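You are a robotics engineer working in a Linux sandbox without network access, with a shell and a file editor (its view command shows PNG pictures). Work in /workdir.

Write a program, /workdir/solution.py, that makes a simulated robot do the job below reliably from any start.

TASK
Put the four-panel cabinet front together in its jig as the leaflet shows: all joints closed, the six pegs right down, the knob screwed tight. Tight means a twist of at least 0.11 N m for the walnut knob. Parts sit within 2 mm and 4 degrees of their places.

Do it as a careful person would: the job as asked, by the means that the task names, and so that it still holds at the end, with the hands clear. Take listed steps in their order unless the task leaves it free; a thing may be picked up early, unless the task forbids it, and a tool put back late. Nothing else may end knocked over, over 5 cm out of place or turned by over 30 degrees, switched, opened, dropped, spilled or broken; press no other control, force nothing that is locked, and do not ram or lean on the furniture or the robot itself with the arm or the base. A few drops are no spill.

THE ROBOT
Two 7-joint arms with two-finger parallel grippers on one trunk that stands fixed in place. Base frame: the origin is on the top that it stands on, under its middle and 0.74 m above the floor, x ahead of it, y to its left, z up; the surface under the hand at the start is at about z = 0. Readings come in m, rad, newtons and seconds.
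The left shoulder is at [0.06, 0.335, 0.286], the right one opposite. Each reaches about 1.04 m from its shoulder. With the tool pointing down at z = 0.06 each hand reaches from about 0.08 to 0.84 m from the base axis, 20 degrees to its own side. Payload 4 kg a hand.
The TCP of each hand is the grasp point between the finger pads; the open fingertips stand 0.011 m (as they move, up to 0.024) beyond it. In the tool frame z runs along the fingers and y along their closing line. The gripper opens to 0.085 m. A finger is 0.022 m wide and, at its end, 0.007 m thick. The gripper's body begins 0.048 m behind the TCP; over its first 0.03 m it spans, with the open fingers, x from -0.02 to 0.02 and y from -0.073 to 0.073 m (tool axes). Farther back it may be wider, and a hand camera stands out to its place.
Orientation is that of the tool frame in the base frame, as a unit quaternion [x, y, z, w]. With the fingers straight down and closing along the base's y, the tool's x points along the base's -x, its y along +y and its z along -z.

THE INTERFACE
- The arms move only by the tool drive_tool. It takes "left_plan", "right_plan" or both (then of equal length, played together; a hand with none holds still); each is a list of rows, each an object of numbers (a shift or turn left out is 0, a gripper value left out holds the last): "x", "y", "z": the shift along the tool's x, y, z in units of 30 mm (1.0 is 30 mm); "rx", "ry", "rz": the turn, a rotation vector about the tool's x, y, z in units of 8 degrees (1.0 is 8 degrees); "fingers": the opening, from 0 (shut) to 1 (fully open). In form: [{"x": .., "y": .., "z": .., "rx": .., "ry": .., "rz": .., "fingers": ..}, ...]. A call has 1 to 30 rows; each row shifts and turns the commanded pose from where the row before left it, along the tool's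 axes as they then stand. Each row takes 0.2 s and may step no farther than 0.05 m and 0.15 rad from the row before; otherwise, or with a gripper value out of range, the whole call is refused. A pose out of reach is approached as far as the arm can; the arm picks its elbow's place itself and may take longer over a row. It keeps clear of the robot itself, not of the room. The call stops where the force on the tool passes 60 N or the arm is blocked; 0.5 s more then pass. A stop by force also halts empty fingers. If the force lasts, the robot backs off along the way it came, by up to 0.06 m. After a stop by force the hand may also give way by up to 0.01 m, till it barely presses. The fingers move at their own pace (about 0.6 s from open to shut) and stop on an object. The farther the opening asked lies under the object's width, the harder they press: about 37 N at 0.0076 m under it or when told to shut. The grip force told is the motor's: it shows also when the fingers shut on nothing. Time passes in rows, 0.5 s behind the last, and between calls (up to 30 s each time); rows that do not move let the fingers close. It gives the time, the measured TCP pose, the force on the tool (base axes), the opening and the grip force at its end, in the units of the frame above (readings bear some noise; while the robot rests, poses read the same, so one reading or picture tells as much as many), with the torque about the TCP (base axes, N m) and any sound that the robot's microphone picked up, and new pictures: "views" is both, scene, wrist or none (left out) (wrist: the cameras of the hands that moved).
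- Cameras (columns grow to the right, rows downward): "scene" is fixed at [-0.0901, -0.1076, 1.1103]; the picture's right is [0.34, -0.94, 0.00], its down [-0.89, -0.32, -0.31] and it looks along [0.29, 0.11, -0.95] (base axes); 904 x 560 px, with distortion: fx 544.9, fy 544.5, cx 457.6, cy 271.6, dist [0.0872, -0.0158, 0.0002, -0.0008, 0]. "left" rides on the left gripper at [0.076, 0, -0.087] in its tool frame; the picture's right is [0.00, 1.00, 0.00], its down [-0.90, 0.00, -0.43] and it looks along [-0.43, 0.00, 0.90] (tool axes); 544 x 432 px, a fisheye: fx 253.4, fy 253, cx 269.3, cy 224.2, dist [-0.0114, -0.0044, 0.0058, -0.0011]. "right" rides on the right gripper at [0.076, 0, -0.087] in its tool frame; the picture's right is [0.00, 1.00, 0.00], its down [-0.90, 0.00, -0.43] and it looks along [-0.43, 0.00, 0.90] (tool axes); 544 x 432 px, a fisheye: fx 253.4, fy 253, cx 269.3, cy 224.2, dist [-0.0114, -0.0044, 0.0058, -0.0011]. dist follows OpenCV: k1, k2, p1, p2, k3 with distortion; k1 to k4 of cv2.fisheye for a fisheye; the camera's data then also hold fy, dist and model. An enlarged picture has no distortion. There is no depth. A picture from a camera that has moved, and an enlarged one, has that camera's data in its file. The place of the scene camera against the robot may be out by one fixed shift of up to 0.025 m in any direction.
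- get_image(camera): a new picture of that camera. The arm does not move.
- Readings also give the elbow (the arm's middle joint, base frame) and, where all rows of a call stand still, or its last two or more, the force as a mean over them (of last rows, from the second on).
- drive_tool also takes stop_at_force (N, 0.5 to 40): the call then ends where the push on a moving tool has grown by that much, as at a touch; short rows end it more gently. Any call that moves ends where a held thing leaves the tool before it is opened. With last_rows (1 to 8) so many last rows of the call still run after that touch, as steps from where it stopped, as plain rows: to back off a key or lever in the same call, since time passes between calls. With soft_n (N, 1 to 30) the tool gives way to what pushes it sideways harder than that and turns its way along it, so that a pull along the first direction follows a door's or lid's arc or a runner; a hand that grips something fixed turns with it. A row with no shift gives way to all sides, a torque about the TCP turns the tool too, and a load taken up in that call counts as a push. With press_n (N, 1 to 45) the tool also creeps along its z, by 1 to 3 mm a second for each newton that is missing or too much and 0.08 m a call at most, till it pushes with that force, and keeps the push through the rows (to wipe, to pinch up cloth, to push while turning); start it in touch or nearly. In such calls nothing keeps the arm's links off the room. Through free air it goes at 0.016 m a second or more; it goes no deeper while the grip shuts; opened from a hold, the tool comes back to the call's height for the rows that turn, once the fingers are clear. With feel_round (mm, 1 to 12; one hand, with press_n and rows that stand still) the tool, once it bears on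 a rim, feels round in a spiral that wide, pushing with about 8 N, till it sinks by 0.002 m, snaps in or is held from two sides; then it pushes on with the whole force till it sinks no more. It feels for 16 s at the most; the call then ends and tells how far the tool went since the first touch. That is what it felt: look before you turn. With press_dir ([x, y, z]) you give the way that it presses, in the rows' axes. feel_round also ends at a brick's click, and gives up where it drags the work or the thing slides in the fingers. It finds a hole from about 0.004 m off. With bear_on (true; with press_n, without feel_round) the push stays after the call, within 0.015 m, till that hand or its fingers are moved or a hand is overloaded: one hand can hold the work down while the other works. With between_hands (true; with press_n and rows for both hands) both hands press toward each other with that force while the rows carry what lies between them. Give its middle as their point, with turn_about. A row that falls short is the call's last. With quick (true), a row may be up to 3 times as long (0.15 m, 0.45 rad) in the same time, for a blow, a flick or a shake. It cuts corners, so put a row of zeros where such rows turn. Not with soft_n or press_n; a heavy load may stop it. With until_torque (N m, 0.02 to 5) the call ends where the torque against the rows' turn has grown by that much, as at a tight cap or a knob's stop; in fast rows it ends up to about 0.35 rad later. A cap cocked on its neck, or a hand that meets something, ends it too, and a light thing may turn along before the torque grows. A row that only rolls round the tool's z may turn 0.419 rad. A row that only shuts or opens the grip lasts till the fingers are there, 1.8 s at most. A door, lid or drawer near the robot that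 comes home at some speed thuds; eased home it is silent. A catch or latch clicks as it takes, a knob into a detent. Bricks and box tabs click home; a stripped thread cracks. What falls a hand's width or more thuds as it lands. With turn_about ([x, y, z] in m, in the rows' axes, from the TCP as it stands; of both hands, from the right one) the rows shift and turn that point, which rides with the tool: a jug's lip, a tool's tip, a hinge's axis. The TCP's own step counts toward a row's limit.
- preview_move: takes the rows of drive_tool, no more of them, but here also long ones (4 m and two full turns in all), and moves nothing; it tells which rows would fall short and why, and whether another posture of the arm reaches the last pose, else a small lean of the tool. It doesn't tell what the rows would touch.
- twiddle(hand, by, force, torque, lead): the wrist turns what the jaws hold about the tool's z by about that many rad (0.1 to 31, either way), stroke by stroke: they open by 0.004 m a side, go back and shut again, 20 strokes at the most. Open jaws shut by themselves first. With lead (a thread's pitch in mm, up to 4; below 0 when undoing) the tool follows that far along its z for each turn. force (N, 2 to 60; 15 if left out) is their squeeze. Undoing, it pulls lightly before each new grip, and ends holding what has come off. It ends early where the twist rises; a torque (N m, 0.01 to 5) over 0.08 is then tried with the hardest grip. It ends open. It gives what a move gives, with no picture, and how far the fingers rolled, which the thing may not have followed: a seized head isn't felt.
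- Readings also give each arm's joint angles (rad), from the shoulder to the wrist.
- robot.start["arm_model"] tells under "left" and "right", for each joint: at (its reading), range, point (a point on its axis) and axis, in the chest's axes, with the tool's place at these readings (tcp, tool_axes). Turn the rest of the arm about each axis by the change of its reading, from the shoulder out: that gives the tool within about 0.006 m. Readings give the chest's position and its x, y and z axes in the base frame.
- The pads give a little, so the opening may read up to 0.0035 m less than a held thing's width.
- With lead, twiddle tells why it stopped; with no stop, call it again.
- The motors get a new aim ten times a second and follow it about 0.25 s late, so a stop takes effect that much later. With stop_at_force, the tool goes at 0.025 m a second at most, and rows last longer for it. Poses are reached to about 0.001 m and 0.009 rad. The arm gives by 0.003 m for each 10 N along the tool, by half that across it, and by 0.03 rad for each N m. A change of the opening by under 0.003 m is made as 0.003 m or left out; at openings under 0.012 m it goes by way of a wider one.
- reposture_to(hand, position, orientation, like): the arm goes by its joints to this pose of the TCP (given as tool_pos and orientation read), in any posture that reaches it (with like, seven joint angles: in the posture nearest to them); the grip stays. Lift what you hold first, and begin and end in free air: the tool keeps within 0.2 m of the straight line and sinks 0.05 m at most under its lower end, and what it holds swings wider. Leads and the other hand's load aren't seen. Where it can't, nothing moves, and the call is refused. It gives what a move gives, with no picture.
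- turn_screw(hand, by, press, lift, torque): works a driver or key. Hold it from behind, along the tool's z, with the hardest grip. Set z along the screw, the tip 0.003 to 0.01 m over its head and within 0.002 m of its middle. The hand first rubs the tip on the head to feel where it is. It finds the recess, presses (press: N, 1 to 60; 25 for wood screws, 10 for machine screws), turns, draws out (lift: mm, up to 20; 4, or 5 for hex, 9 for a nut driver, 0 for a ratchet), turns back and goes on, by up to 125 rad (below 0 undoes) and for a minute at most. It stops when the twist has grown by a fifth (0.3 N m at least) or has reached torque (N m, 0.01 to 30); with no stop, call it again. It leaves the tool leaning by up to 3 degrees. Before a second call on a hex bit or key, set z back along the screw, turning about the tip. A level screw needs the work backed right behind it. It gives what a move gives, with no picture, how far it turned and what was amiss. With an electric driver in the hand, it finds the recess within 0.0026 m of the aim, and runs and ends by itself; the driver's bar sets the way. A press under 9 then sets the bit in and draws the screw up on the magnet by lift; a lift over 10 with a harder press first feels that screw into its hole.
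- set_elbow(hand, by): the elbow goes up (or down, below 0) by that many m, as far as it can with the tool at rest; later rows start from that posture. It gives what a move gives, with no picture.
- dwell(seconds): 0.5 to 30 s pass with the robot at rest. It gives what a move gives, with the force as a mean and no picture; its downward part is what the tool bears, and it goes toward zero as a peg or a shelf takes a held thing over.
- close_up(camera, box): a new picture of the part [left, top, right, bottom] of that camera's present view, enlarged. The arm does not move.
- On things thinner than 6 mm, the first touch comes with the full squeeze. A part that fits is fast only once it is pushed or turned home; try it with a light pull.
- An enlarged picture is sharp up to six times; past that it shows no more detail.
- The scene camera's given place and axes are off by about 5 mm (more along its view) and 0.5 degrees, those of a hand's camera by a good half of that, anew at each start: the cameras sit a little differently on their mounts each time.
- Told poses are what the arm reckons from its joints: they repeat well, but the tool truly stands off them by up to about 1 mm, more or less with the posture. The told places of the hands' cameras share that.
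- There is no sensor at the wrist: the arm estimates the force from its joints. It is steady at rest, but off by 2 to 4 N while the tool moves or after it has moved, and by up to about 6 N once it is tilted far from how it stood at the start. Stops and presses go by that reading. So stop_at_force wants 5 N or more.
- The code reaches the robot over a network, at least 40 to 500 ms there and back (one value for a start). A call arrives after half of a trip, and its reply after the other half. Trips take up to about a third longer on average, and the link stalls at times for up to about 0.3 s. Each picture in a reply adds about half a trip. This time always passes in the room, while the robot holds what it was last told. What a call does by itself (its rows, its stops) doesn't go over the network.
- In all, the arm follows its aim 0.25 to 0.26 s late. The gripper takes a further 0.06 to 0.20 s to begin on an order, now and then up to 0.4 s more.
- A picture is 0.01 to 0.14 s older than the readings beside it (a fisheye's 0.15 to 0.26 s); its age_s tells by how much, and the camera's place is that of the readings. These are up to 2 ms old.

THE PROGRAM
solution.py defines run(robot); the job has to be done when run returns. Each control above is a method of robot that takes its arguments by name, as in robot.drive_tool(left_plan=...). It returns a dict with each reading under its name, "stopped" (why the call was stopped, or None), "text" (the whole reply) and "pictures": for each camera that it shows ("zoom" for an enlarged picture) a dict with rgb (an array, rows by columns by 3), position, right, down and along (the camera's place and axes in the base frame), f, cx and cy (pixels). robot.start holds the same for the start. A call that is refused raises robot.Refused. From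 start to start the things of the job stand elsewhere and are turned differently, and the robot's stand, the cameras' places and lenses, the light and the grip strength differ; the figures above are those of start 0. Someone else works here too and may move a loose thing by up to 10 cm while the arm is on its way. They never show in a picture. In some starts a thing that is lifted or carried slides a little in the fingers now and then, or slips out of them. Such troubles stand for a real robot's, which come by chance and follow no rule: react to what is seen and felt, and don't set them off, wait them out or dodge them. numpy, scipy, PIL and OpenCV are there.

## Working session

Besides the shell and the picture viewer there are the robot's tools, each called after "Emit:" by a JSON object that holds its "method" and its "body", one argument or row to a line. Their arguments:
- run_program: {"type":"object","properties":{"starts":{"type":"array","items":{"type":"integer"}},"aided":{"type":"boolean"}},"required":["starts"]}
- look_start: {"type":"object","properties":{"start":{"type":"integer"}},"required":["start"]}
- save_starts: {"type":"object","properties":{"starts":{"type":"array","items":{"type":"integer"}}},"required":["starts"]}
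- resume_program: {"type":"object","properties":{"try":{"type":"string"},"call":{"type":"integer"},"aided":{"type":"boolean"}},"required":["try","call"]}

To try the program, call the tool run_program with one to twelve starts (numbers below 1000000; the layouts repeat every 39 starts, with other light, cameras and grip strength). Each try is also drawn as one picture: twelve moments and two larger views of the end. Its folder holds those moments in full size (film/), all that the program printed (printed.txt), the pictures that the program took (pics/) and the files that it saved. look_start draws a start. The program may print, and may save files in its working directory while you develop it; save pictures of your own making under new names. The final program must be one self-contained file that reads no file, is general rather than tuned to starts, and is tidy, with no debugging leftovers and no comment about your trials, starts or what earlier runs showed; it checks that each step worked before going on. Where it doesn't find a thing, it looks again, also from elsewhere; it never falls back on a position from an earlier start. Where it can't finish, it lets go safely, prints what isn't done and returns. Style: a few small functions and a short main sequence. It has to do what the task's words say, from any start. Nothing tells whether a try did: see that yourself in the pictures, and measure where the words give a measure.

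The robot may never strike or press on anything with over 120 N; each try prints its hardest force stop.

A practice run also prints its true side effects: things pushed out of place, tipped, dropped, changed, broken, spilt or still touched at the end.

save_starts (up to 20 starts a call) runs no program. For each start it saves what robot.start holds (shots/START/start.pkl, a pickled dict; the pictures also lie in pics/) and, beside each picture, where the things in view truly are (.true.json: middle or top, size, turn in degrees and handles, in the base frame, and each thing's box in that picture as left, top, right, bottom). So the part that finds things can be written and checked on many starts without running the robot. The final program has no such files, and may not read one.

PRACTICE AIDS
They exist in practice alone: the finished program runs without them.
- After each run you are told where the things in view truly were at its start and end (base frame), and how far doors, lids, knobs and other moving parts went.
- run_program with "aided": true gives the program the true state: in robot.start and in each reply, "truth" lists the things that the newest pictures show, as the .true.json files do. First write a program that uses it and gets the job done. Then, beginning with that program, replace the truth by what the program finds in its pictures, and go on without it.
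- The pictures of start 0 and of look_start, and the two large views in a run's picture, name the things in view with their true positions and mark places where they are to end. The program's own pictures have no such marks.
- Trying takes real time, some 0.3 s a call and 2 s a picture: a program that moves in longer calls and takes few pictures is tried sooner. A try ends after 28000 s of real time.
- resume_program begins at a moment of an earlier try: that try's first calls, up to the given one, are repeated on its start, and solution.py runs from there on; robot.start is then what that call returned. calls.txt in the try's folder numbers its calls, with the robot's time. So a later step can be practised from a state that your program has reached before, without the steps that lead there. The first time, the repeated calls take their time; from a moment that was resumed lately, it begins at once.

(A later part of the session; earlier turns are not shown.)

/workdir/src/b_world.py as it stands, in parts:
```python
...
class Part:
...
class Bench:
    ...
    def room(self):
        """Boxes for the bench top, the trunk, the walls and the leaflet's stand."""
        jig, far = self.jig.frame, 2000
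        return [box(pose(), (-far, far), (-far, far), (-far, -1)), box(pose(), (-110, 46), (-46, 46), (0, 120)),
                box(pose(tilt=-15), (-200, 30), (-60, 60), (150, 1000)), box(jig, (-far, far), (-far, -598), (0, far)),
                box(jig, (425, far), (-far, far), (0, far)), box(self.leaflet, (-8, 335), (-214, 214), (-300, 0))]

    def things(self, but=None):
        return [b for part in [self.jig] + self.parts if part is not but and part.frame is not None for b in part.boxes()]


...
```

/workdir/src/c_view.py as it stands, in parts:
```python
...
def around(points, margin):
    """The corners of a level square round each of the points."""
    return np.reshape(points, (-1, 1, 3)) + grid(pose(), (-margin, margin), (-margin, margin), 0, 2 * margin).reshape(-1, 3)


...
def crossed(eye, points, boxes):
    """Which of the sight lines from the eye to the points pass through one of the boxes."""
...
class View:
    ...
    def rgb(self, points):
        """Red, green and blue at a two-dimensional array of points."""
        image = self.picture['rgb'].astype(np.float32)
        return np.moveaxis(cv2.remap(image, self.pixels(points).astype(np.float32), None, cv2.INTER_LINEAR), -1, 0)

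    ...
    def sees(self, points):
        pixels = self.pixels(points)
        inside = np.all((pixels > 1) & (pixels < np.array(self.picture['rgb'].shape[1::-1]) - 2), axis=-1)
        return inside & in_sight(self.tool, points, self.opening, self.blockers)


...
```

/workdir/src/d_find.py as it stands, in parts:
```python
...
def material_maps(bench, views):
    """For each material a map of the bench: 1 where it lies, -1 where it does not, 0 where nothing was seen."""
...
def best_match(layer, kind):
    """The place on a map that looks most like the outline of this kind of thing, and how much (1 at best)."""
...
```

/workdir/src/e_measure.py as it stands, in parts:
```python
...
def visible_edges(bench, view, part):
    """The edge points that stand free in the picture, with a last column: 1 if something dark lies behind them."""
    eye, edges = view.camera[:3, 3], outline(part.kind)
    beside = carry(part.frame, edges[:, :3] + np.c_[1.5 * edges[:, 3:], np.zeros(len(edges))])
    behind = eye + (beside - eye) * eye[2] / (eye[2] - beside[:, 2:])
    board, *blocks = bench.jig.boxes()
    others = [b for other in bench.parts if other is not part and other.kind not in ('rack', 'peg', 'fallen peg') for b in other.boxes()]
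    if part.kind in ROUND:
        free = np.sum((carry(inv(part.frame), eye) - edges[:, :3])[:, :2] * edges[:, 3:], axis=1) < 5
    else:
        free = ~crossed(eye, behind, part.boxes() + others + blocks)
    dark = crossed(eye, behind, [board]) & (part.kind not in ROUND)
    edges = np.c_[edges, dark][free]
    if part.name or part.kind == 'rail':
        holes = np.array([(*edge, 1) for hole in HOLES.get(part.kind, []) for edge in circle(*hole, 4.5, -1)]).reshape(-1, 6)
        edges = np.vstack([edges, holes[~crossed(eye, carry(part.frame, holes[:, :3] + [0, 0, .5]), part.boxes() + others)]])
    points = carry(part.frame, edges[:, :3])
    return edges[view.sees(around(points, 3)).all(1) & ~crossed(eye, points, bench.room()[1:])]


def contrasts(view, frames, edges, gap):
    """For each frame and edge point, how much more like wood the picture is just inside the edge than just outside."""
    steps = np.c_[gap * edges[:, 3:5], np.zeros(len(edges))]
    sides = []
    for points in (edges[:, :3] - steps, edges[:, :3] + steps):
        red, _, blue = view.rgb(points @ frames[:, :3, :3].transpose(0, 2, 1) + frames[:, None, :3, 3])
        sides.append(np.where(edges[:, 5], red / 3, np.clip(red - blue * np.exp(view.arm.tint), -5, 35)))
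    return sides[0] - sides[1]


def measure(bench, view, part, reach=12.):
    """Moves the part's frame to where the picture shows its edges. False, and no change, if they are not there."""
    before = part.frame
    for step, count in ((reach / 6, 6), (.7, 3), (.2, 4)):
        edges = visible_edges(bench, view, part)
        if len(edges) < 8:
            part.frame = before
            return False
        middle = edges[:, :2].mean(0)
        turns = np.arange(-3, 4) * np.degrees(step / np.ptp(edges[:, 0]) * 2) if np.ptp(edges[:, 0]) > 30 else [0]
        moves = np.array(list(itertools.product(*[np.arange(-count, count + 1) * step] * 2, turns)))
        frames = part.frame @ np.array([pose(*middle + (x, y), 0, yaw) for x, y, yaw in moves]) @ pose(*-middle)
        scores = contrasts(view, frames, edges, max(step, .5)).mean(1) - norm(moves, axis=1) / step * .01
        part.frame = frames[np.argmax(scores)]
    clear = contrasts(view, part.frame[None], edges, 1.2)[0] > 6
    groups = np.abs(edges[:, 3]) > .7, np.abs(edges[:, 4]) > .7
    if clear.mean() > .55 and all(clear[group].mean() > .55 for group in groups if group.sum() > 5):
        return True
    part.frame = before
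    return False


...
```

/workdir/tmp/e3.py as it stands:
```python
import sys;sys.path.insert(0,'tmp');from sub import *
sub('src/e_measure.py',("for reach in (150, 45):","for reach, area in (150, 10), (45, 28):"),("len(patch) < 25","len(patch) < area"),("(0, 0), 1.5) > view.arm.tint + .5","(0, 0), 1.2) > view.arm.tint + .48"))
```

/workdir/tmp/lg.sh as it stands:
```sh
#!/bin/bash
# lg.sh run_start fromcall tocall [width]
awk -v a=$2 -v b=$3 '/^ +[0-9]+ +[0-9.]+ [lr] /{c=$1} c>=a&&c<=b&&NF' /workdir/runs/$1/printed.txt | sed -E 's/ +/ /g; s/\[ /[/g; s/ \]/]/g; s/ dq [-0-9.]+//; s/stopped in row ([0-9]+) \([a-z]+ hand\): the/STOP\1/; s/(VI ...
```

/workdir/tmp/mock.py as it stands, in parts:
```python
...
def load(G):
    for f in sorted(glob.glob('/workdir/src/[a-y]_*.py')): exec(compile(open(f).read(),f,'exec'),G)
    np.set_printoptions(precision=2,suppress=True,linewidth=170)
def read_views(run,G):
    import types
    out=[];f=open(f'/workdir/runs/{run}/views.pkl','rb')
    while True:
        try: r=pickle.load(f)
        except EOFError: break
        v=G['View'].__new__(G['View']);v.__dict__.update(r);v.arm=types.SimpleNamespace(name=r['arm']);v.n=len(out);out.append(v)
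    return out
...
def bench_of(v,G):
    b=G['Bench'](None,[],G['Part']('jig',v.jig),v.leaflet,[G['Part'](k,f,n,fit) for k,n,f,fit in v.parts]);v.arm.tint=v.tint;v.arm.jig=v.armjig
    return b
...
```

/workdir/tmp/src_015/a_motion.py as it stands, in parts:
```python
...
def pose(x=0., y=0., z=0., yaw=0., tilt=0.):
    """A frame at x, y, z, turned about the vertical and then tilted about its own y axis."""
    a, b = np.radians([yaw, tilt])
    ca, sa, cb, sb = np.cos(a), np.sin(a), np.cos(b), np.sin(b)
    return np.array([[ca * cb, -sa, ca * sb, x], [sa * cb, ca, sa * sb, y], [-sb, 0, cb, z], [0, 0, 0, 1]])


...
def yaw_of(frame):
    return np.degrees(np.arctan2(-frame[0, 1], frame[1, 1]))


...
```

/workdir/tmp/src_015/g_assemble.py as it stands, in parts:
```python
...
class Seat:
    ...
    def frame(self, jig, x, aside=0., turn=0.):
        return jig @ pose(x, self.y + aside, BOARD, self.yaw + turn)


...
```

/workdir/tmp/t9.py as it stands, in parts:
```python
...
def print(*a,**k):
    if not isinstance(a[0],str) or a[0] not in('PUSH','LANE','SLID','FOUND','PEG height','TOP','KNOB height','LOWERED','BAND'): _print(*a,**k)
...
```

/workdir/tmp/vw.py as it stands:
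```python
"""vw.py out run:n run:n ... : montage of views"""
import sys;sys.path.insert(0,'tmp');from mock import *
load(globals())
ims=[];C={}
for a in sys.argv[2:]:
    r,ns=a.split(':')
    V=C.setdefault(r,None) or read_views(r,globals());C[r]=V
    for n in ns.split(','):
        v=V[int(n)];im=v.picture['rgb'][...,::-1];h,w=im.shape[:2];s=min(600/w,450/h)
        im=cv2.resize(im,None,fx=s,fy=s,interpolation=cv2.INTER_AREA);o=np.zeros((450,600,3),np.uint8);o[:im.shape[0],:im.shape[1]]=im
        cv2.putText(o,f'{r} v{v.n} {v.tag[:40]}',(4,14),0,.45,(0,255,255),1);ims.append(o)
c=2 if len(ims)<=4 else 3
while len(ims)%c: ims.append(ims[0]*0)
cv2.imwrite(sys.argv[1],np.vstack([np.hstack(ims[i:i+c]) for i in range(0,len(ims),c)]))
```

```bash
cd /workdir; python3 tmp/vw.py tmp/o.jpg 016_start97:25,32,33,47,49 016_start2:31,32 016_start43:24,25; tmp/lg.sh 016_start43 48 200 160 | grep -E 'VIEW|MEAS|again|left the|BAND' | grep -v looks| head -50
```

```text
 VIEW 24 look_at
 MEASURE v24 stile True moved [-2.7 0.09] 0.1 jig [118.55 275.8] 178.2 | knob stile off [0.3 0.09] -179.9 z [0.0, 0.028] tilt 0
 VIEW 25 look_at
 MEASURE v25 stile False moved [0. 0.] 0.0 jig [73.37 200.63] 2.1 | plain stile off [3. 3.] 2.0 z [0.0, 0.02] tilt 0
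the stile is not where it was seen; trying again
 VIEW 26 look_at
 VIEW 33 look_at
 MEASURE v33 stile True moved [-2.7 0.63] -1.7 jig [70.67 198.25] 0.4 | plain stile off [0.3 0.63] 0.3 z [0.0, 0.02] tilt 0
 VIEW 34 look_at
 MEASURE v34 stile True moved [-0.71 -0.18] 0.1 jig [117.84 275.63] 178.3 | knob stile off [-0.4 -0.08] -179.8 z [0.0, 0.028] tilt 0
 VIEW 35 look_at
 MEASURE v35 stile False moved [0. 0.] 0.0 jig [70.67 198.25] 0.4 | plain stile off [0.3 0.63] 0.3 z [0.0, 0.02] tilt 0
the stile is not where it was seen; trying again
 VIEW 36 look_at
a stile is not to be found; trying again
 VIEW 49 look_at
 MEASURE v49 stile True moved [0.3 -0.01] -0.1 jig [118.14 275.62] 178.2 | knob stile off [-0.1 -0.09] -179.9 z [0.0, 0.028] tilt 0
 VIEW 50 look_at
 MEASURE v50 stile True moved [-0.4 -0.87] 0.1 jig [70.28 197.39] 0.4 | plain stile off [-0.1 -0.24] 0.3 z [0.0, 0.02] tilt 0
 VIEW 51 look_at
 MEASURE v51 rail True moved [-4.13 1.93] -0.4 jig [8.76 487.46] 111.7 | end rail off [0.87 -0.07] -0.4 z [0.0, 0.02] tilt 0
BAND -0.026823044
 VIEW 52 look_at
 MEASURE v52 rail True moved [-3.2 4.03] -0.2 jig [-125.02 312.33] 151.9 | end rail off [0.8 0.03] 179.8 z [0.0, 0.02] tilt 0
BAND 1.0049932
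 VIEW 53 look_at
 MEASURE v53 rail False moved [0. 0.] 0.0 jig [-125.02 312.33] 151.9 | end rail off [0.8 0.03] 179.8 z [0.0, 0.02] tilt 0
the rail is not where it was seen; trying again
 VIEW 54 look_at
 VIEW 55 look_at
 MEASURE v55 rail True moved [-1.7 -3.63] 0.0 jig [-126.51 310.67] 152.1 | end rail off [-0.7 -1.63] -180.0 z [0.0, 0.02] tilt 0
 VIEW 56 look_at
 MEASURE v56 rail True moved [0.47 0.72] 0.0 jig [9.23 488.18] 111.7 | end rail off [1.34 0.65] -0.4 z [0.0, 0.02] tilt 0
BAND -0.032330513
 VIEW 57 look_at
 MEASURE v57 rail True moved [1.65 1.67] -0.2 jig [-124.86 312.35] 151.9 | end rail off [0.95 0.04] 179.8 z [0.0, 0.02] tilt 0
BAND 1.0040846
 VIEW 58 look_at
 MEASURE v58 rail False moved [0. 0.] 0.0 jig [-124.86 312.35] 151.9 | end rail off [0.95 0.04] 179.8 z [0.0, 0.02] tilt 0
the rail is not where it was seen; trying again
 VIEW 59 look_at
 VIEW 66 look_at
 MEASURE v66 rail True moved [-4.39 6.87] 0.0 jig [-126.21 312.16] 152.1 | end rail off [-0.39 -0.13] -180.0 z [0.0, 0.02] tilt 0
 MEASURE v66 fallen rail False moved [0. 0.] 0.0 jig [-126.21 312.16] 152.1 | end rail off [-0.39 -0.13] -90.0 z [0.0, 0.02] tilt 0
 VIEW 67 set_right
 VIEW 68 check_place
 MEASURE v68 rail True moved [0.89 -1.73] -0.2 jig [-126.92 312.57] 151.9 | end rail off [-1.11 0.27] 179.8 z [0.0, 0.02] tilt 0
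the rail had to be laid aside; trying again
 VIEW 69 look_at
 VIEW 70 look_at
```

View /workdir/tmp/o.jpg

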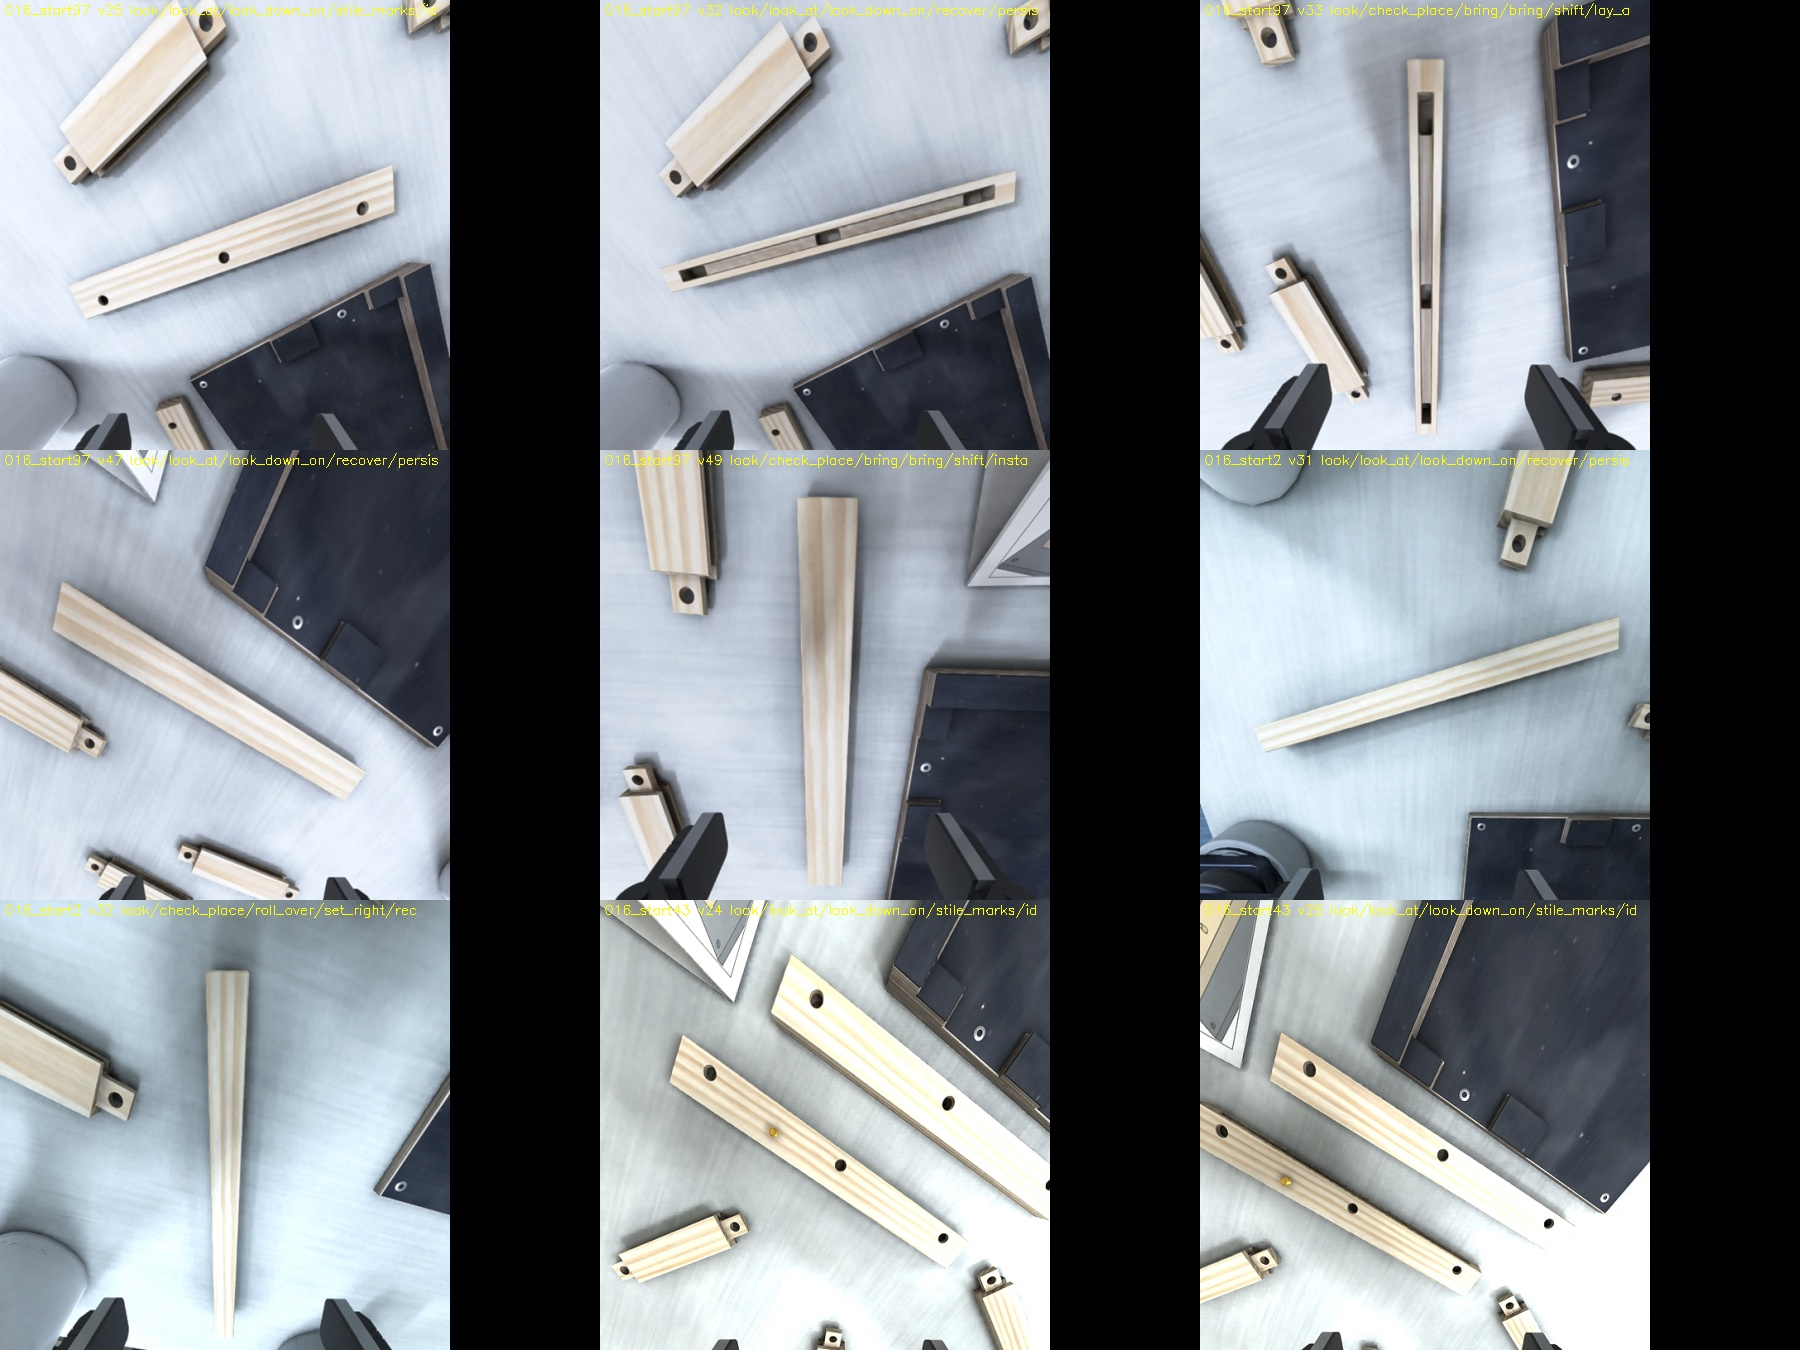

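```bash
cd /workdir; cat > tmp/t30.py <<'E'
import sys;sys.path.insert(0,'tmp');from mock import *
load(globals())
V=read_views('016_start43',globals())
ims=[]
for ns in ([36],range(36,49),[59]):
    b=bench_of(V[ns[-1]],globals());m=material_maps(b,[V[n] for n in ns])
    im=((np.dstack([m['dark'],m['pine'],m['walnut']])+1)*127).astype(np.uint8)
    ims.append(cv2.resize(im[:,200:],None,fx=1.7,fy=1.7,interpolation=cv2.INTER_NEAREST));print(best_match(m['pine'],'stile')[0],[(p.kind,p.frame[:2,3]) for p in b.parts if p.kind=='stile'])
cv2.imwrite('tmp/m.png',np.hstack(ims))
E
python3 tmp/t30.py; python3 tmp/vw.py tmp/o.jpg 016_start43:36,53,59; python3 -c "
import cv2,numpy as np
a=cv2.imread('tmp/o.jpg');b=cv2.imread('tmp/m.png');b=cv2.resize(b,(a.shape[1],b.shape[0]*a.shape[1]//b.shape[1]));cv2.imwrite('tmp/o.jpg',np.vstack([a,b]))"; for s in 49 82 112; do tmp/lg.sh 016_start$s 340 500 150 | grep -A22 -m1 'DROPPED ON PURPOSE peg' | grep -vE ' (move|let_go) ' | tail -14; done
```

```text
0.777020275592804 [('stile', array([428.6 , 176.92])), ('stile', array([381.3 ,  99.63]))]
0.879061758518219 [('stile', array([428.6 , 176.92])), ('stile', array([381.3 ,  99.63]))]
0.26347023248672485 [('stile', array([428.9 , 176.91])), ('stile', array([380.9 ,  98.76]))]
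 MEASURE v85 peg True moved [-4.27 -0.46] 0.0 jig [168.11 -307.45] 83.9 | draw peg off [0.24 -0.67] -179.0 z [0.008, 0.05] tilt 0
 MEASURE v85 peg True moved [-3.77 -0.51] 0.0 jig [172.3 -272.69] 83.9 | draw peg off [0.4 -0.91] -179.0 z [0.008, 0.05] tilt 0
 MEASURE v85 peg True moved [-3.06 0.52] 0.0 jig [176.7 -236.86] 83.9 | draw peg off [0.77 -0.07] -179.0 z [0.008, 0.05] tilt 0
 MEASURE v85 peg True moved [-2.87 -5.33] 0.0 jig [180.58 -207.9] 83.9 | draw peg off [4.61 28.88] -179.0 z [0.008, 0.05] tilt 0
 MEASURE v85 peg True moved [-2.75 -8.96] 0.0 jig [184.38 -176.73] 83.9 | draw peg off [8.39 60.06] -179.0 z [0.008, 0.05] tilt 0
 VIEW 86 check_place
 MEASURE v86 peg True moved [7.68 10.86] 0.0 jig [192.07 -165.88] 83.9 | draw peg off [16.07 70.92] -179.0 z [0.008, 0.05] tilt 0
 414 882.7 r come_down take n 2 to [503.1 -163.1 84.9] err [0.33 -0.12 0.35] [-1. -4. 0.] w 18.0 F [-0.1 0.4 0.9] 
 415 885.5 r feel come_down n 6 to [503.1 -163.1 58.9] err [0.33 0.38 0.45] [1. -6. 0.] w 18.0 F [0.1 0.7 1.4] 
 416 886.8 r fingers 0.0 err [0.43 0.58 -0.45] w 0.0 F [0.5 0. 1.4] 
the peg was not between the fingers; trying again
 VIEW 87 look_at
 VIEW 88 find_pegs
 MEASURE v88 peg True moved [-4.97 -0.38] 0.0 jig [163.73 -342.18] 83.9 | draw peg off [-4.11 -35.4] -179.0 z [0.008, 0.05] tilt 0
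 MEASURE v72 peg True moved [-3.2 1.5] 0.0 jig [111.94 -361.36] 90.0 | draw peg off [-0.2 -1.] -179.0 z [0.008, 0.05] tilt 0
 MEASURE v72 peg True moved [-2.4 1.5] 0.0 jig [112.73 -326.36] 90.0 | draw peg off [0.6 -1.] -179.0 z [0.008, 0.05] tilt 0
 MEASURE v72 peg True moved [-1.5 2.6] 0.0 jig [113.62 -290.26] 90.0 | draw peg off [0.5 0.1] -179.0 z [0.008, 0.05] tilt 0
 MEASURE v72 peg True moved [0.2 -3.4] 0.0 jig [115.32 -261.26] 90.0 | draw peg off [2.2 29.1] -179.0 z [0.008, 0.05] tilt 0
 MEASURE v72 peg True moved [0.9 -6.9] 0.0 jig [116.02 -229.75] 90.0 | draw peg off [2.9 60.6] -179.0 z [0.008, 0.05] tilt 0
 VIEW 73 check_place
 MEASURE v73 peg True moved [7.8 7.8] 0.0 jig [123.81 -221.95] 90.0 | draw peg off [10.7 68.4] -179.0 z [0.008, 0.05] tilt 0
 372 688.4 r come_down take n 2 to [434.7 -319.6 84.9] err [0.1 -0.1 0.25] [-0. -4. -6.] w 18.0 F [-2.5 0.2 -2.1] 
 373 690.2 r feel come_down n 6 to [434.7 -319.6 58.9] err [-0. -0.3 -0.05] [-0. -4. -6.] w 18.0 F [-1. 0.5 -2.1] 
 374 691.2 r fingers 0.0 err [-0. -0.3 -0.15] w 0.0 F [-0.4 0. -2.3] 
the peg was not between the fingers; trying again
 VIEW 74 look_at
 VIEW 75 find_pegs
 MEASURE v75 peg True moved [-4.2 1.5] 0.0 jig [110.94 -396.36] 90.0 | draw peg off [-1.2 -36.] -179.0 z [0.008, 0.05] tilt 0
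 MEASURE v78 peg True moved [-2.46 0.43] 0.0 jig [163.45 -364.9] 79.9 | draw peg off [0.42 -0.27] -179.0 z [0.008, 0.05] tilt 0
 MEASURE v78 peg True moved [-2.2 0.19] 0.0 jig [169.85 -330.7] 79.9 | draw peg off [-0.24 -0.05] -179.0 z [0.008, 0.05] tilt 0
 MEASURE v78 peg True moved [-1.67 0.9] 0.0 jig [176.52 -295.52] 79.9 | draw peg off [0.37 0.14] -179.0 z [0.008, 0.05] tilt 0
 MEASURE v78 peg True moved [-1.16 0.92] 0.0 jig [183.18 -261.05] 79.9 | draw peg off [-0.04 0.62] -179.0 z [0.008, 0.05] tilt 0
 MEASURE v78 peg True moved [-2. -8.48] 0.0 jig [188.45 -235.99] 79.9 | draw peg off [5.19 25.69] -179.0 z [0.008, 0.05] tilt 0
 VIEW 79 check_place
 MEASURE v79 peg True moved [9.12 6.82] 0.0 jig [197.59 -229.19] 79.9 | draw peg off [14.31 32.51] -179.0 z [0.008, 0.05] tilt 0
 386 882.3 r come_down take n 2 to [508.3 -275.5 84.9] err [-0.11 0.29 -0.35] [-2. 2. 0.] w 18.4 F [2.3 2.5 -0.9] 
 387 884.5 r feel come_down n 6 to [508.3 -275.5 58.9] err [-0.11 -0.01 -0.15] [-2. 2. 0.] w 18.4 F [0.4 1. -1.7] 
 388 886.1 r fingers 0.0 err [-0.21 -0.01 0.15] w 0.0 F [0.4 0.9 -1.8] 
the peg was not between the fingers; trying again
 VIEW 80 look_at
 VIEW 81 find_pegs
 MEASURE v81 peg True moved [-2.2 0.79] 0.0 jig [157.57 -399.] 79.9 | draw peg off [-5.39 -34.38] -179.0 z [0.008, 0.05] tilt 0
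```

View /workdir/tmp/o.jpg

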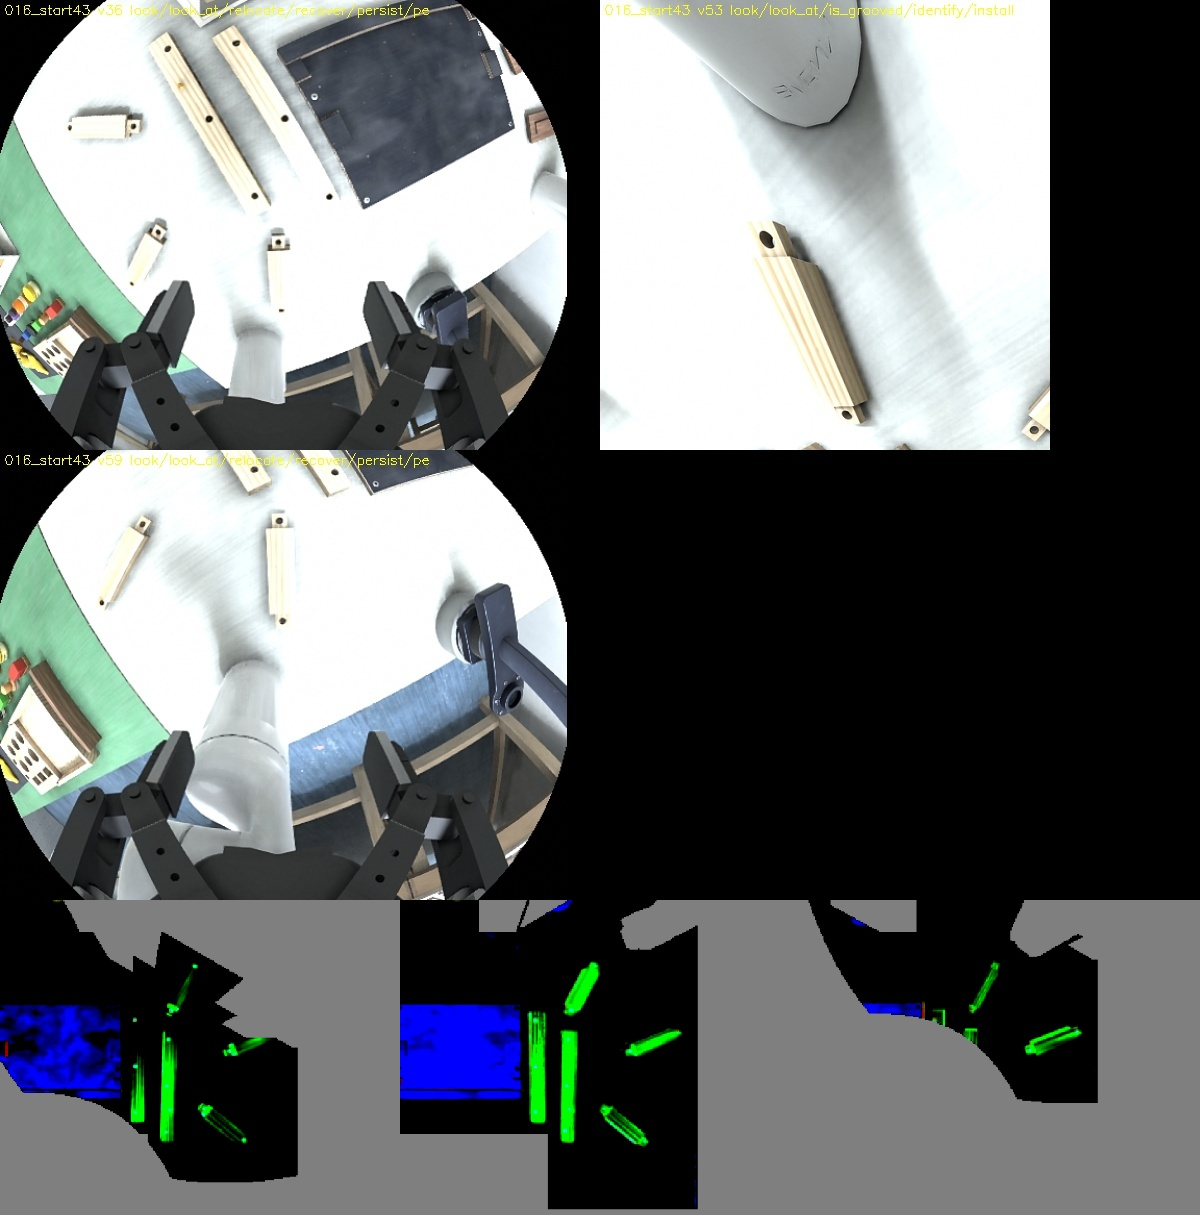

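```bash
cd /workdir; tmp/lg.sh 016_start93 268 300 150 | grep -vE ' (move|let_go) ' | head -32; echo; tmp/lg.sh 016_start104 230 300 150 | grep -E 'MEAS|again|BAND|fingers' | head -24; for s in 85 88 43; do echo $s; tmp/lg.sh 016_start$s 455 640 120 | grep -A400 'PURPOSE knob' | grep -E 'MEAS|again|KNOB|fingers' | head -16; done
```

```text
 270 488.0 r come_down push_home n 2 to [315.2 -104.8 65.1] err [-0.7 -0.32 -0.32] [-4. 1. -2.] w 0.0 F [2.3 -0.3 1.4] 
 271 489.8 r feel come_down n 6 to [315.2 -104.8 39.1] err [-0.4 -0.22 0.18] [-3. 3. -2.] w 0.0 F [1.3 0.5 2.2] 
 272 491.6 r feel feel n 6 to [330.2 -104.8 39.1] err [-4.9 -0.05 0.28] [-0. 3. 1.] w 0.0 F [-7.9 1.2 2.6] 
PUSH muntin reached -4.48
 273 493.2 r push_home close_up_ n 5 to [356.2 -104.8 139.1] err [-0.32 -0.23 0.08] [1. 4. 1.] w 85.1 F [-1.4 0. 0.8] 
 VIEW 65 short_of_home
REAR muntin 36.8 -5.08 36
 TRUE muntin bar [0.348, -0.114, 0.033] -90.0 x-home -4.7
the muntin did not go home; trying again
 276 495.6 r come_down push_home n 2 to [318.1 -104.8 65.1] err [-1.02 0.18 0.38] [-3. 3. 4.] w 0.0 F [0.5 0.4 0.3] 
 277 497.4 r feel come_down n 6 to [318.1 -104.8 39.1] err [0.68 0.18 -0.22] [1. -1. 4.] w 0.0 F [1.8 -0.4 1.2] 
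 278 499.0 r feel feel n 5 to [330.2 -104.8 39.1] err [-4.8 0.05 -0.32] [-0. 6. 5.] w 0.0 F [-9. 0. 3.2] 
PUSH muntin reached -4.46
 279 500.6 r push_home close_up_ n 5 to [356.2 -104.8 139.1] err [-0.15 0.37 0.58] [1. 4. 4.] w 85.1 F [0.3 0.4 0.] 
 VIEW 66 short_of_home
REAR muntin 36.8 -5.36 36
 TRUE muntin bar [0.348, -0.114, 0.033] -90.0 x-home -4.7
the muntin did not go home; trying again
 282 503.1 r come_down push_home n 2 to [317.8 -104.8 65.1] err [-0.14 0.38 -0.12] [-1. 7. -2.] w 0.0 F [0.6 0.3 1.] 
 283 504.9 r feel come_down n 6 to [317.8 -104.8 39.1] err [0.16 -0.22 0.18] [0. -6. -2.] w 0.0 F [0.6 -0.1 1.8] 
 284 506.5 r feel feel n 5 to [330.2 -104.8 39.1] err [-4.7 -0.05 0.18] [-1. 1. -2.] w 0.0 F [-11.3 0.9 3.9] 
PUSH muntin reached -4.24
 285 508.1 r push_home close_up_ n 5 to [356.5 -104.8 139.1] err [0.04 0.17 0.58] [-1. -1. -2.] w 85.1 F [0.9 -0.4 0.6] 
 VIEW 67 short_of_home
REAR muntin 34.7 -5.54 36
 TRUE muntin bar [0.348, -0.114, 0.033] -90.0 x-home -4.7
the muntin did not go home; trying again
 288 510.7 r come_down push_home n 2 to [317.7 -104.8 65.1] err [-0.26 0.28 0.48] [-0. 3. -2.] w 0.0 F [1.1 1.4 1.6] 
 289 512.5 r feel come_down n 6 to [317.7 -104.8 39.1] err [0.84 -0.02 -0.52] [-0. 3. -2.] w 0.0 F [0.2 0.1 1.3] 
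 290 514.1 r feel feel n 5 to [330.2 -104.8 39.1] err [-5. 0.15 -0.72] [-1. 1. 1.] w 0.0 F [-8.9 1.1 4.8] 
PUSH muntin reached -4.54
 291 515.7 r push_home close_up_ n 5 to [356.2 -104.8 139.1] err [-0.06 -0.13 0.28] [6. -6. -0.] w 84.7 F [0.6 0.9 -0.3] 

 MEASURE v51 muntin True moved [-0.77 -1.42] 1.6 jig [288.79 -356.8] 53.7 | muntin bar off [0.23 -0.42] -0.4 z [0.0, 0.02] tilt 0
 236 547.1 r fingers 0.0 err [0.67 -0.28 0.28] w 21.6 F [0.5 -1. -0.9] 
 239 554.3 r fingers 85.0 err [-0.38 -0.59 -0.09] w 85.3 F [2.3 -0.1 -2.2] 
the muntin slipped out of the fingers; trying again
 MEASURE v53 muntin True moved [-0.96 -1.07] -1.4 jig [201.31 -221.63] 74.8 | muntin bar off [-0.96 -1.07] -0.4 z [0.0, 0.02] tilt 0
BAND -0.12384462
 MEASURE v54 muntin True moved [0.68 -0.19] 0.0 jig [201.98 -221.82] 74.8 | muntin bar off [-0.28 -1.26] -0.4 z [0.0, 0.02] tilt 0
 248 568.8 r fingers 0.0 err [-0.01 0.63 0.01] w 21.6 F [0.9 -2. -1.5] 
 251 574.5 r fingers 85.0 err [0.3 0.1 -0.2] w 85.3 F [0.1 -1. -2.] 
the muntin slipped out of the fingers; trying again
 MEASURE v56 muntin False moved [0. 0.] 0.0 jig [-32.03 -83.06] 28.1 | muntin bar off [-1. 0.] -178.0 z [0.012, 0.034] tilt 90
 MEASURE v56 fallen muntin True moved [0.93 -0.33] -2.2 jig [-31.1 -83.39] 25.9 
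 MEASURE v57 fallen muntin True moved [-0.54 -0.04] 0.0 jig [-31.64 -83.43] 25.9 
 261 591.5 r fingers 0.0 err [-0.32 -0.27 0.45] w 20.2 F [1. 0.5 -1.6] 
the fallen muntin had to be laid aside; trying again
 MEASURE v59 muntin False moved [0. 0.] 0.0 jig [-161.39 81.66] 92.1 | muntin bar off [-1. 1.] -178.0 z [0.0, 0.022] tilt 90
 MEASURE v59 fallen muntin True moved [1.69 -1.32] -2.1 jig [-159.7 80.34] 90.0 
 MEASURE v60 fallen muntin True moved [-0.2 0.] 0.0 jig [-159.9 80.34] 90.0 
 276 618.8 r fingers 0.0 err [0.41 -0.18 0.21] w 20.2 F [0.2 -2.1 -0.3] 
the fallen muntin had to be laid aside; trying again
 MEASURE v62 muntin False moved [0. 0.] 0.0 jig [-161.39 81.66] 92.1 | muntin bar off [-1. 2.] -178.0 z [0.0, 0.022] tilt 90
 MEASURE v62 fallen muntin True moved [1.27 -2.31] -2.2 jig [-160.11 79.35] 89.9 
 MEASURE v63 fallen muntin True moved [-0. -0.7] 0.0 jig [-160.12 78.65] 89.9 
 289 640.1 r fingers 0.0 err [0.14 -0.49 0.81] w 20.2 F [1.5 -0.7 -0.8] 
85
the knob slipped out of the fingers; trying again
 MEASURE v93 knob False moved [0. 0.] 0.0 jig [34.38 -400.97] 0.2 
 MEASURE v95 fallen knob False moved [0. 0.] 0.0 jig [31.38 -400.98] 0.2 
 477 1021.3 r fingers 0.0 err [0.68 0.3 0.7] w 28.0 F [-0.5 0.2 -0.7] 
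the fallen knob had to be laid aside; trying again
 MEASURE v97 knob True moved [1.8 -2.5] 0.0 jig [-181.08 0.86] 0.2 
KNOBTOP 0.034537792
 MEASURE v98 knob False moved [0. 0.] 0.0 jig [-181.08 0.86] 0.2 
the knob is not where it was thought to be; trying again
 MEASURE v100 knob True moved [1.8 -2.5] 0.0 jig [-181.08 0.86] 0.2 
KNOBTOP 0.036952496
 MEASURE v102 fallen knob False moved [0. 0.] 0.0 jig [-179.89 3.36] -89.8 
 499 1067.0 l fingers 0.0 err [0.6 -0.2 0.7] w 28.0 F [-0.6 -0.3 0.7] 
 MEASURE v103 fallen knob False moved [0. 0.] 0.0 jig [-160. 0.] 0.2 
the fallen knob is not where it was thought to be; trying again
 MEASURE v105 knob False moved [0. 0.] 0.0 jig [-161.89 3.42] 0.2 
88
the knob slipped out of the fingers; trying again
 MEASURE v91 knob True moved [2.3 -2.2] 0.0 jig [174.46 -22.7] 0.0 
KNOBTOP -0.92075276
 MEASURE v93 fallen knob False moved [0. 0.] 0.0 jig [178.16 -20.5] -180.0 
 475 1121.0 r fingers 0.0 err [-0.21 0.3 0.62] w 28.0 F [-1.7 0.6 1.1] 
 MEASURE v94 fallen knob False moved [0. 0.] 0.0 jig [-160. 0.] 0.0 
the fallen knob is not where it was thought to be; trying again
 MEASURE v96 knob True moved [-0.7 -1.1] 0.0 jig [-158.55 -0.79] 0.0 
KNOBTOP -0.6263082
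 MEASURE v98 fallen knob False moved [0. 0.] 0.0 jig [-157.85 0.31] -180.0 
 493 1163.8 r fingers 0.0 err [0.29 -0.1 0.32] w 28.0 F [-2.1 -0.4 1.4] 
 MEASURE v99 fallen knob False moved [0. 0.] 0.0 jig [-160. 0.] 0.0 
the fallen knob is not where it was thought to be; trying again
 MEASURE v101 knob True moved [0.8 -1.1] 0.0 jig [-160.05 -0.79] 0.0 
KNOBTOP -0.6335819
 MEASURE v103 fallen knob False moved [0. 0.] 0.0 jig [-160.85 -2.69] 90.0 
43
the knob slipped out of the fingers; trying again
 MEASURE v135 knob False moved [0. 0.] 0.0 jig [190.8 -54.17] 0.1 
 MEASURE v137 fallen knob False moved [0. 0.] 0.0 jig [187.79 -51.18] -179.9 
 570 1251.0 r fingers 0.0 err [0.59 -0.1 -0.18] w 28.4 F [0.5 0.6 0.3] 
 MEASURE v138 fallen knob False moved [0. 0.] 0.0 jig [-160. 0.] 0.1 
the fallen knob is not where it was thought to be; trying again
 MEASURE v140 knob False moved [0. 0.] 0.0 jig [-160.31 8.24] 0.1 
 MEASURE v142 fallen knob False moved [0. 0.] 0.0 jig [-160.3 5.24] 0.1 
 588 1293.3 r fingers 0.0 err [0.38 0.2 0.2] w 28.1 F [-0.5 -1.2 1.7] 
the fallen knob had to be laid aside; trying again
 MEASURE v144 knob True moved [0. -0.2] 0.0 jig [-160.36 38.04] 0.1 
KNOBTOP -0.0717144
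 MEASURE v145 knob True moved [-0.8 -0.] 0.0 jig [-161.16 38.04] 0.1 
 602 1319.1 r fingers 0.0 err [-0.2 0.5 0.5] w 28.1 F [-0.1 1. 1.5] 
 TEXT 1394.9 fingers rolled: 16.581 | strokes: 6
KNOB height 3.4992329049699293 
```

```bash
cd /workdir; cat > tmp/t31.py <<'E'
"""regression of measure over recorded calls: t31.py runglob [kind]"""
import sys,re,os,json;sys.path.insert(0,'tmp');from mock import *
load(globals())
def cases(pattern):
    for d in sorted(glob.glob(f'runs/{pattern}')):
        V=read_views(d[5:],globals());seen=set()
        for l in open(d+'/printed.txt'):
            m=re.match(r'\s+MEASURE v(\d+) (fallen )?(\w+) (.*?)(True|False) moved \[(.*?)\] (\S+) jig \[(.*?)\] (\S+)',l)
            if not m: continue
            v=V[int(m[1])];kind=(m[2] or '')+m[3];b=bench_of(v,globals())
            j=np.array(m[8].split(),float);mv=np.array(m[6].split(),float)
            f=v.jig@pose(*j,0,float(m[9]))
            c=[p for p in b.parts if p.kind.split()[-1]==m[3] and p.frame is not None]
            near=min(c,key=lambda p:norm(p.frame[:2,3]-f[:2,3]+mv)) if c else None
            rack='find_pegs' in v.tag.split('/')[:2]
            z=8 if rack else near.frame[2,3]
            fr=pose(*(f[:2,3]-mv),z,yaw_of(f)-float(m[7]))
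            part=Part(kind,fr,m[4].strip()) if rack else near
            part.kind,part.frame,part.name=kind,fr,m[4].strip()
            yield d[5:],v,b,part,m[5]=='True',f
if __name__=='__main__':
  n=0;ch=[]
  for d,v,b,part,was,f in cases(sys.argv[1]):
    if sys.argv[2:] and part.kind not in sys.argv[2:]: continue
    ok=measure(b,v,part);n+=1
    T=[t for t in things(v) if part.kind.split()[-1] in t['name']]
    off=lambda fr:min([norm(np.multiply(t['centre'][:2],1000)-fr[:2,3]) for t in T]+[99])
    if ok!=was or ok and norm(part.frame[:2,3]-f[:2,3])>.8: print(d,v.n,v.tag.split('/')[1:3],part.kind,was,'->',ok,'off',round(off(f),1),round(off(part.frame),1),flush=True)
  print(n)
E
cat > tmp/e4.py <<'E'
import sys;sys.path.insert(0,'tmp');from sub import *
sub('src/e_measure.py',
("""    return edges[view.sees(around(points, 3)).all(1) & ~crossed(eye, points, bench.room()[1:])]""",
"""    glare = view.rgb(around(points, 2)).min((0, 2)) > 228
    return edges[view.sees(around(points, 3)).all(1) & ~crossed(eye, points, bench.room()[1:]) & ~glare]"""),
("def contrasts(view, frames, edges, gap):","def contrasts(view, frames, edges, gap, warmth=0.):"),
("np.exp(view.arm.tint), -5, 35)","np.exp(view.arm.tint + warmth), -5, 35)"),
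("    before = part.frame\n    for step, count","    before, warmth = part.frame, .3 * ('peg' in part.kind)\n    for step, count"),
("max(step, .5)).mean(1)","max(step, .5), warmth).mean(1)"),("edges, 1.2)[0]","edges, 1.2, warmth)[0]"))
E
python3 tmp/e4.py; (python3 tmp/t31.py '016_start[24]*' > tmp/a.txt 2>&1 &  python3 tmp/t31.py '016_start[16789]*' > tmp/b.txt 2>&1; wait); cat tmp/a.txt tmp/b.txt | awk '{k=$1 $(NF-6) $(NF-5) $(NF-3); if(c[k]++<4)print}' | cut -c1-130 | head -70; python3 tmp/vw.py tmp/o.jpg 016_start85:93,97,98,100 016_start88:91,94
```

```text
016_start2 23 ['find_pegs', 'look_round'] peg True -> True off 0.4 1.2
016_start43 25 ['look_at', 'look_down_on'] stile False -> True off 4.2 0.4
016_start43 35 ['look_at', 'look_down_on'] stile False -> True off 0.7 1.0
016_start43 50 ['look_at', 'look_down_on'] stile True -> True off 0.3 1.5
016_start43 53 ['look_at', 'is_grooved'] rail False -> True off 0.8 1.6
016_start43 58 ['look_at', 'is_grooved'] rail False -> True off 1.0 1.3
016_start49 85 ['find_pegs', 'recover'] peg True -> True off 35.9 35.0
016_start49 85 ['find_pegs', 'recover'] peg True -> True off 29.3 28.5
016_start49 85 ['find_pegs', 'recover'] peg True -> False off 60.6 69.9
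016_start49 88 ['find_pegs', 'recover'] peg True -> False off 29.3 35.0
016_start49 91 ['find_pegs', 'recover'] peg True -> False off 28.8 35.0
016_start49 91 ['find_pegs', 'recover'] peg True -> False off 60.2 69.9
016_start49 94 ['find_pegs', 'recover'] peg True -> True off 35.2 34.3
016_start49 97 ['find_pegs', 'recover'] peg True -> True off 1.2 0.5awk: cmd. line:1: (FILENAME=- FNR=23) fatal: attempt to access field -5
```

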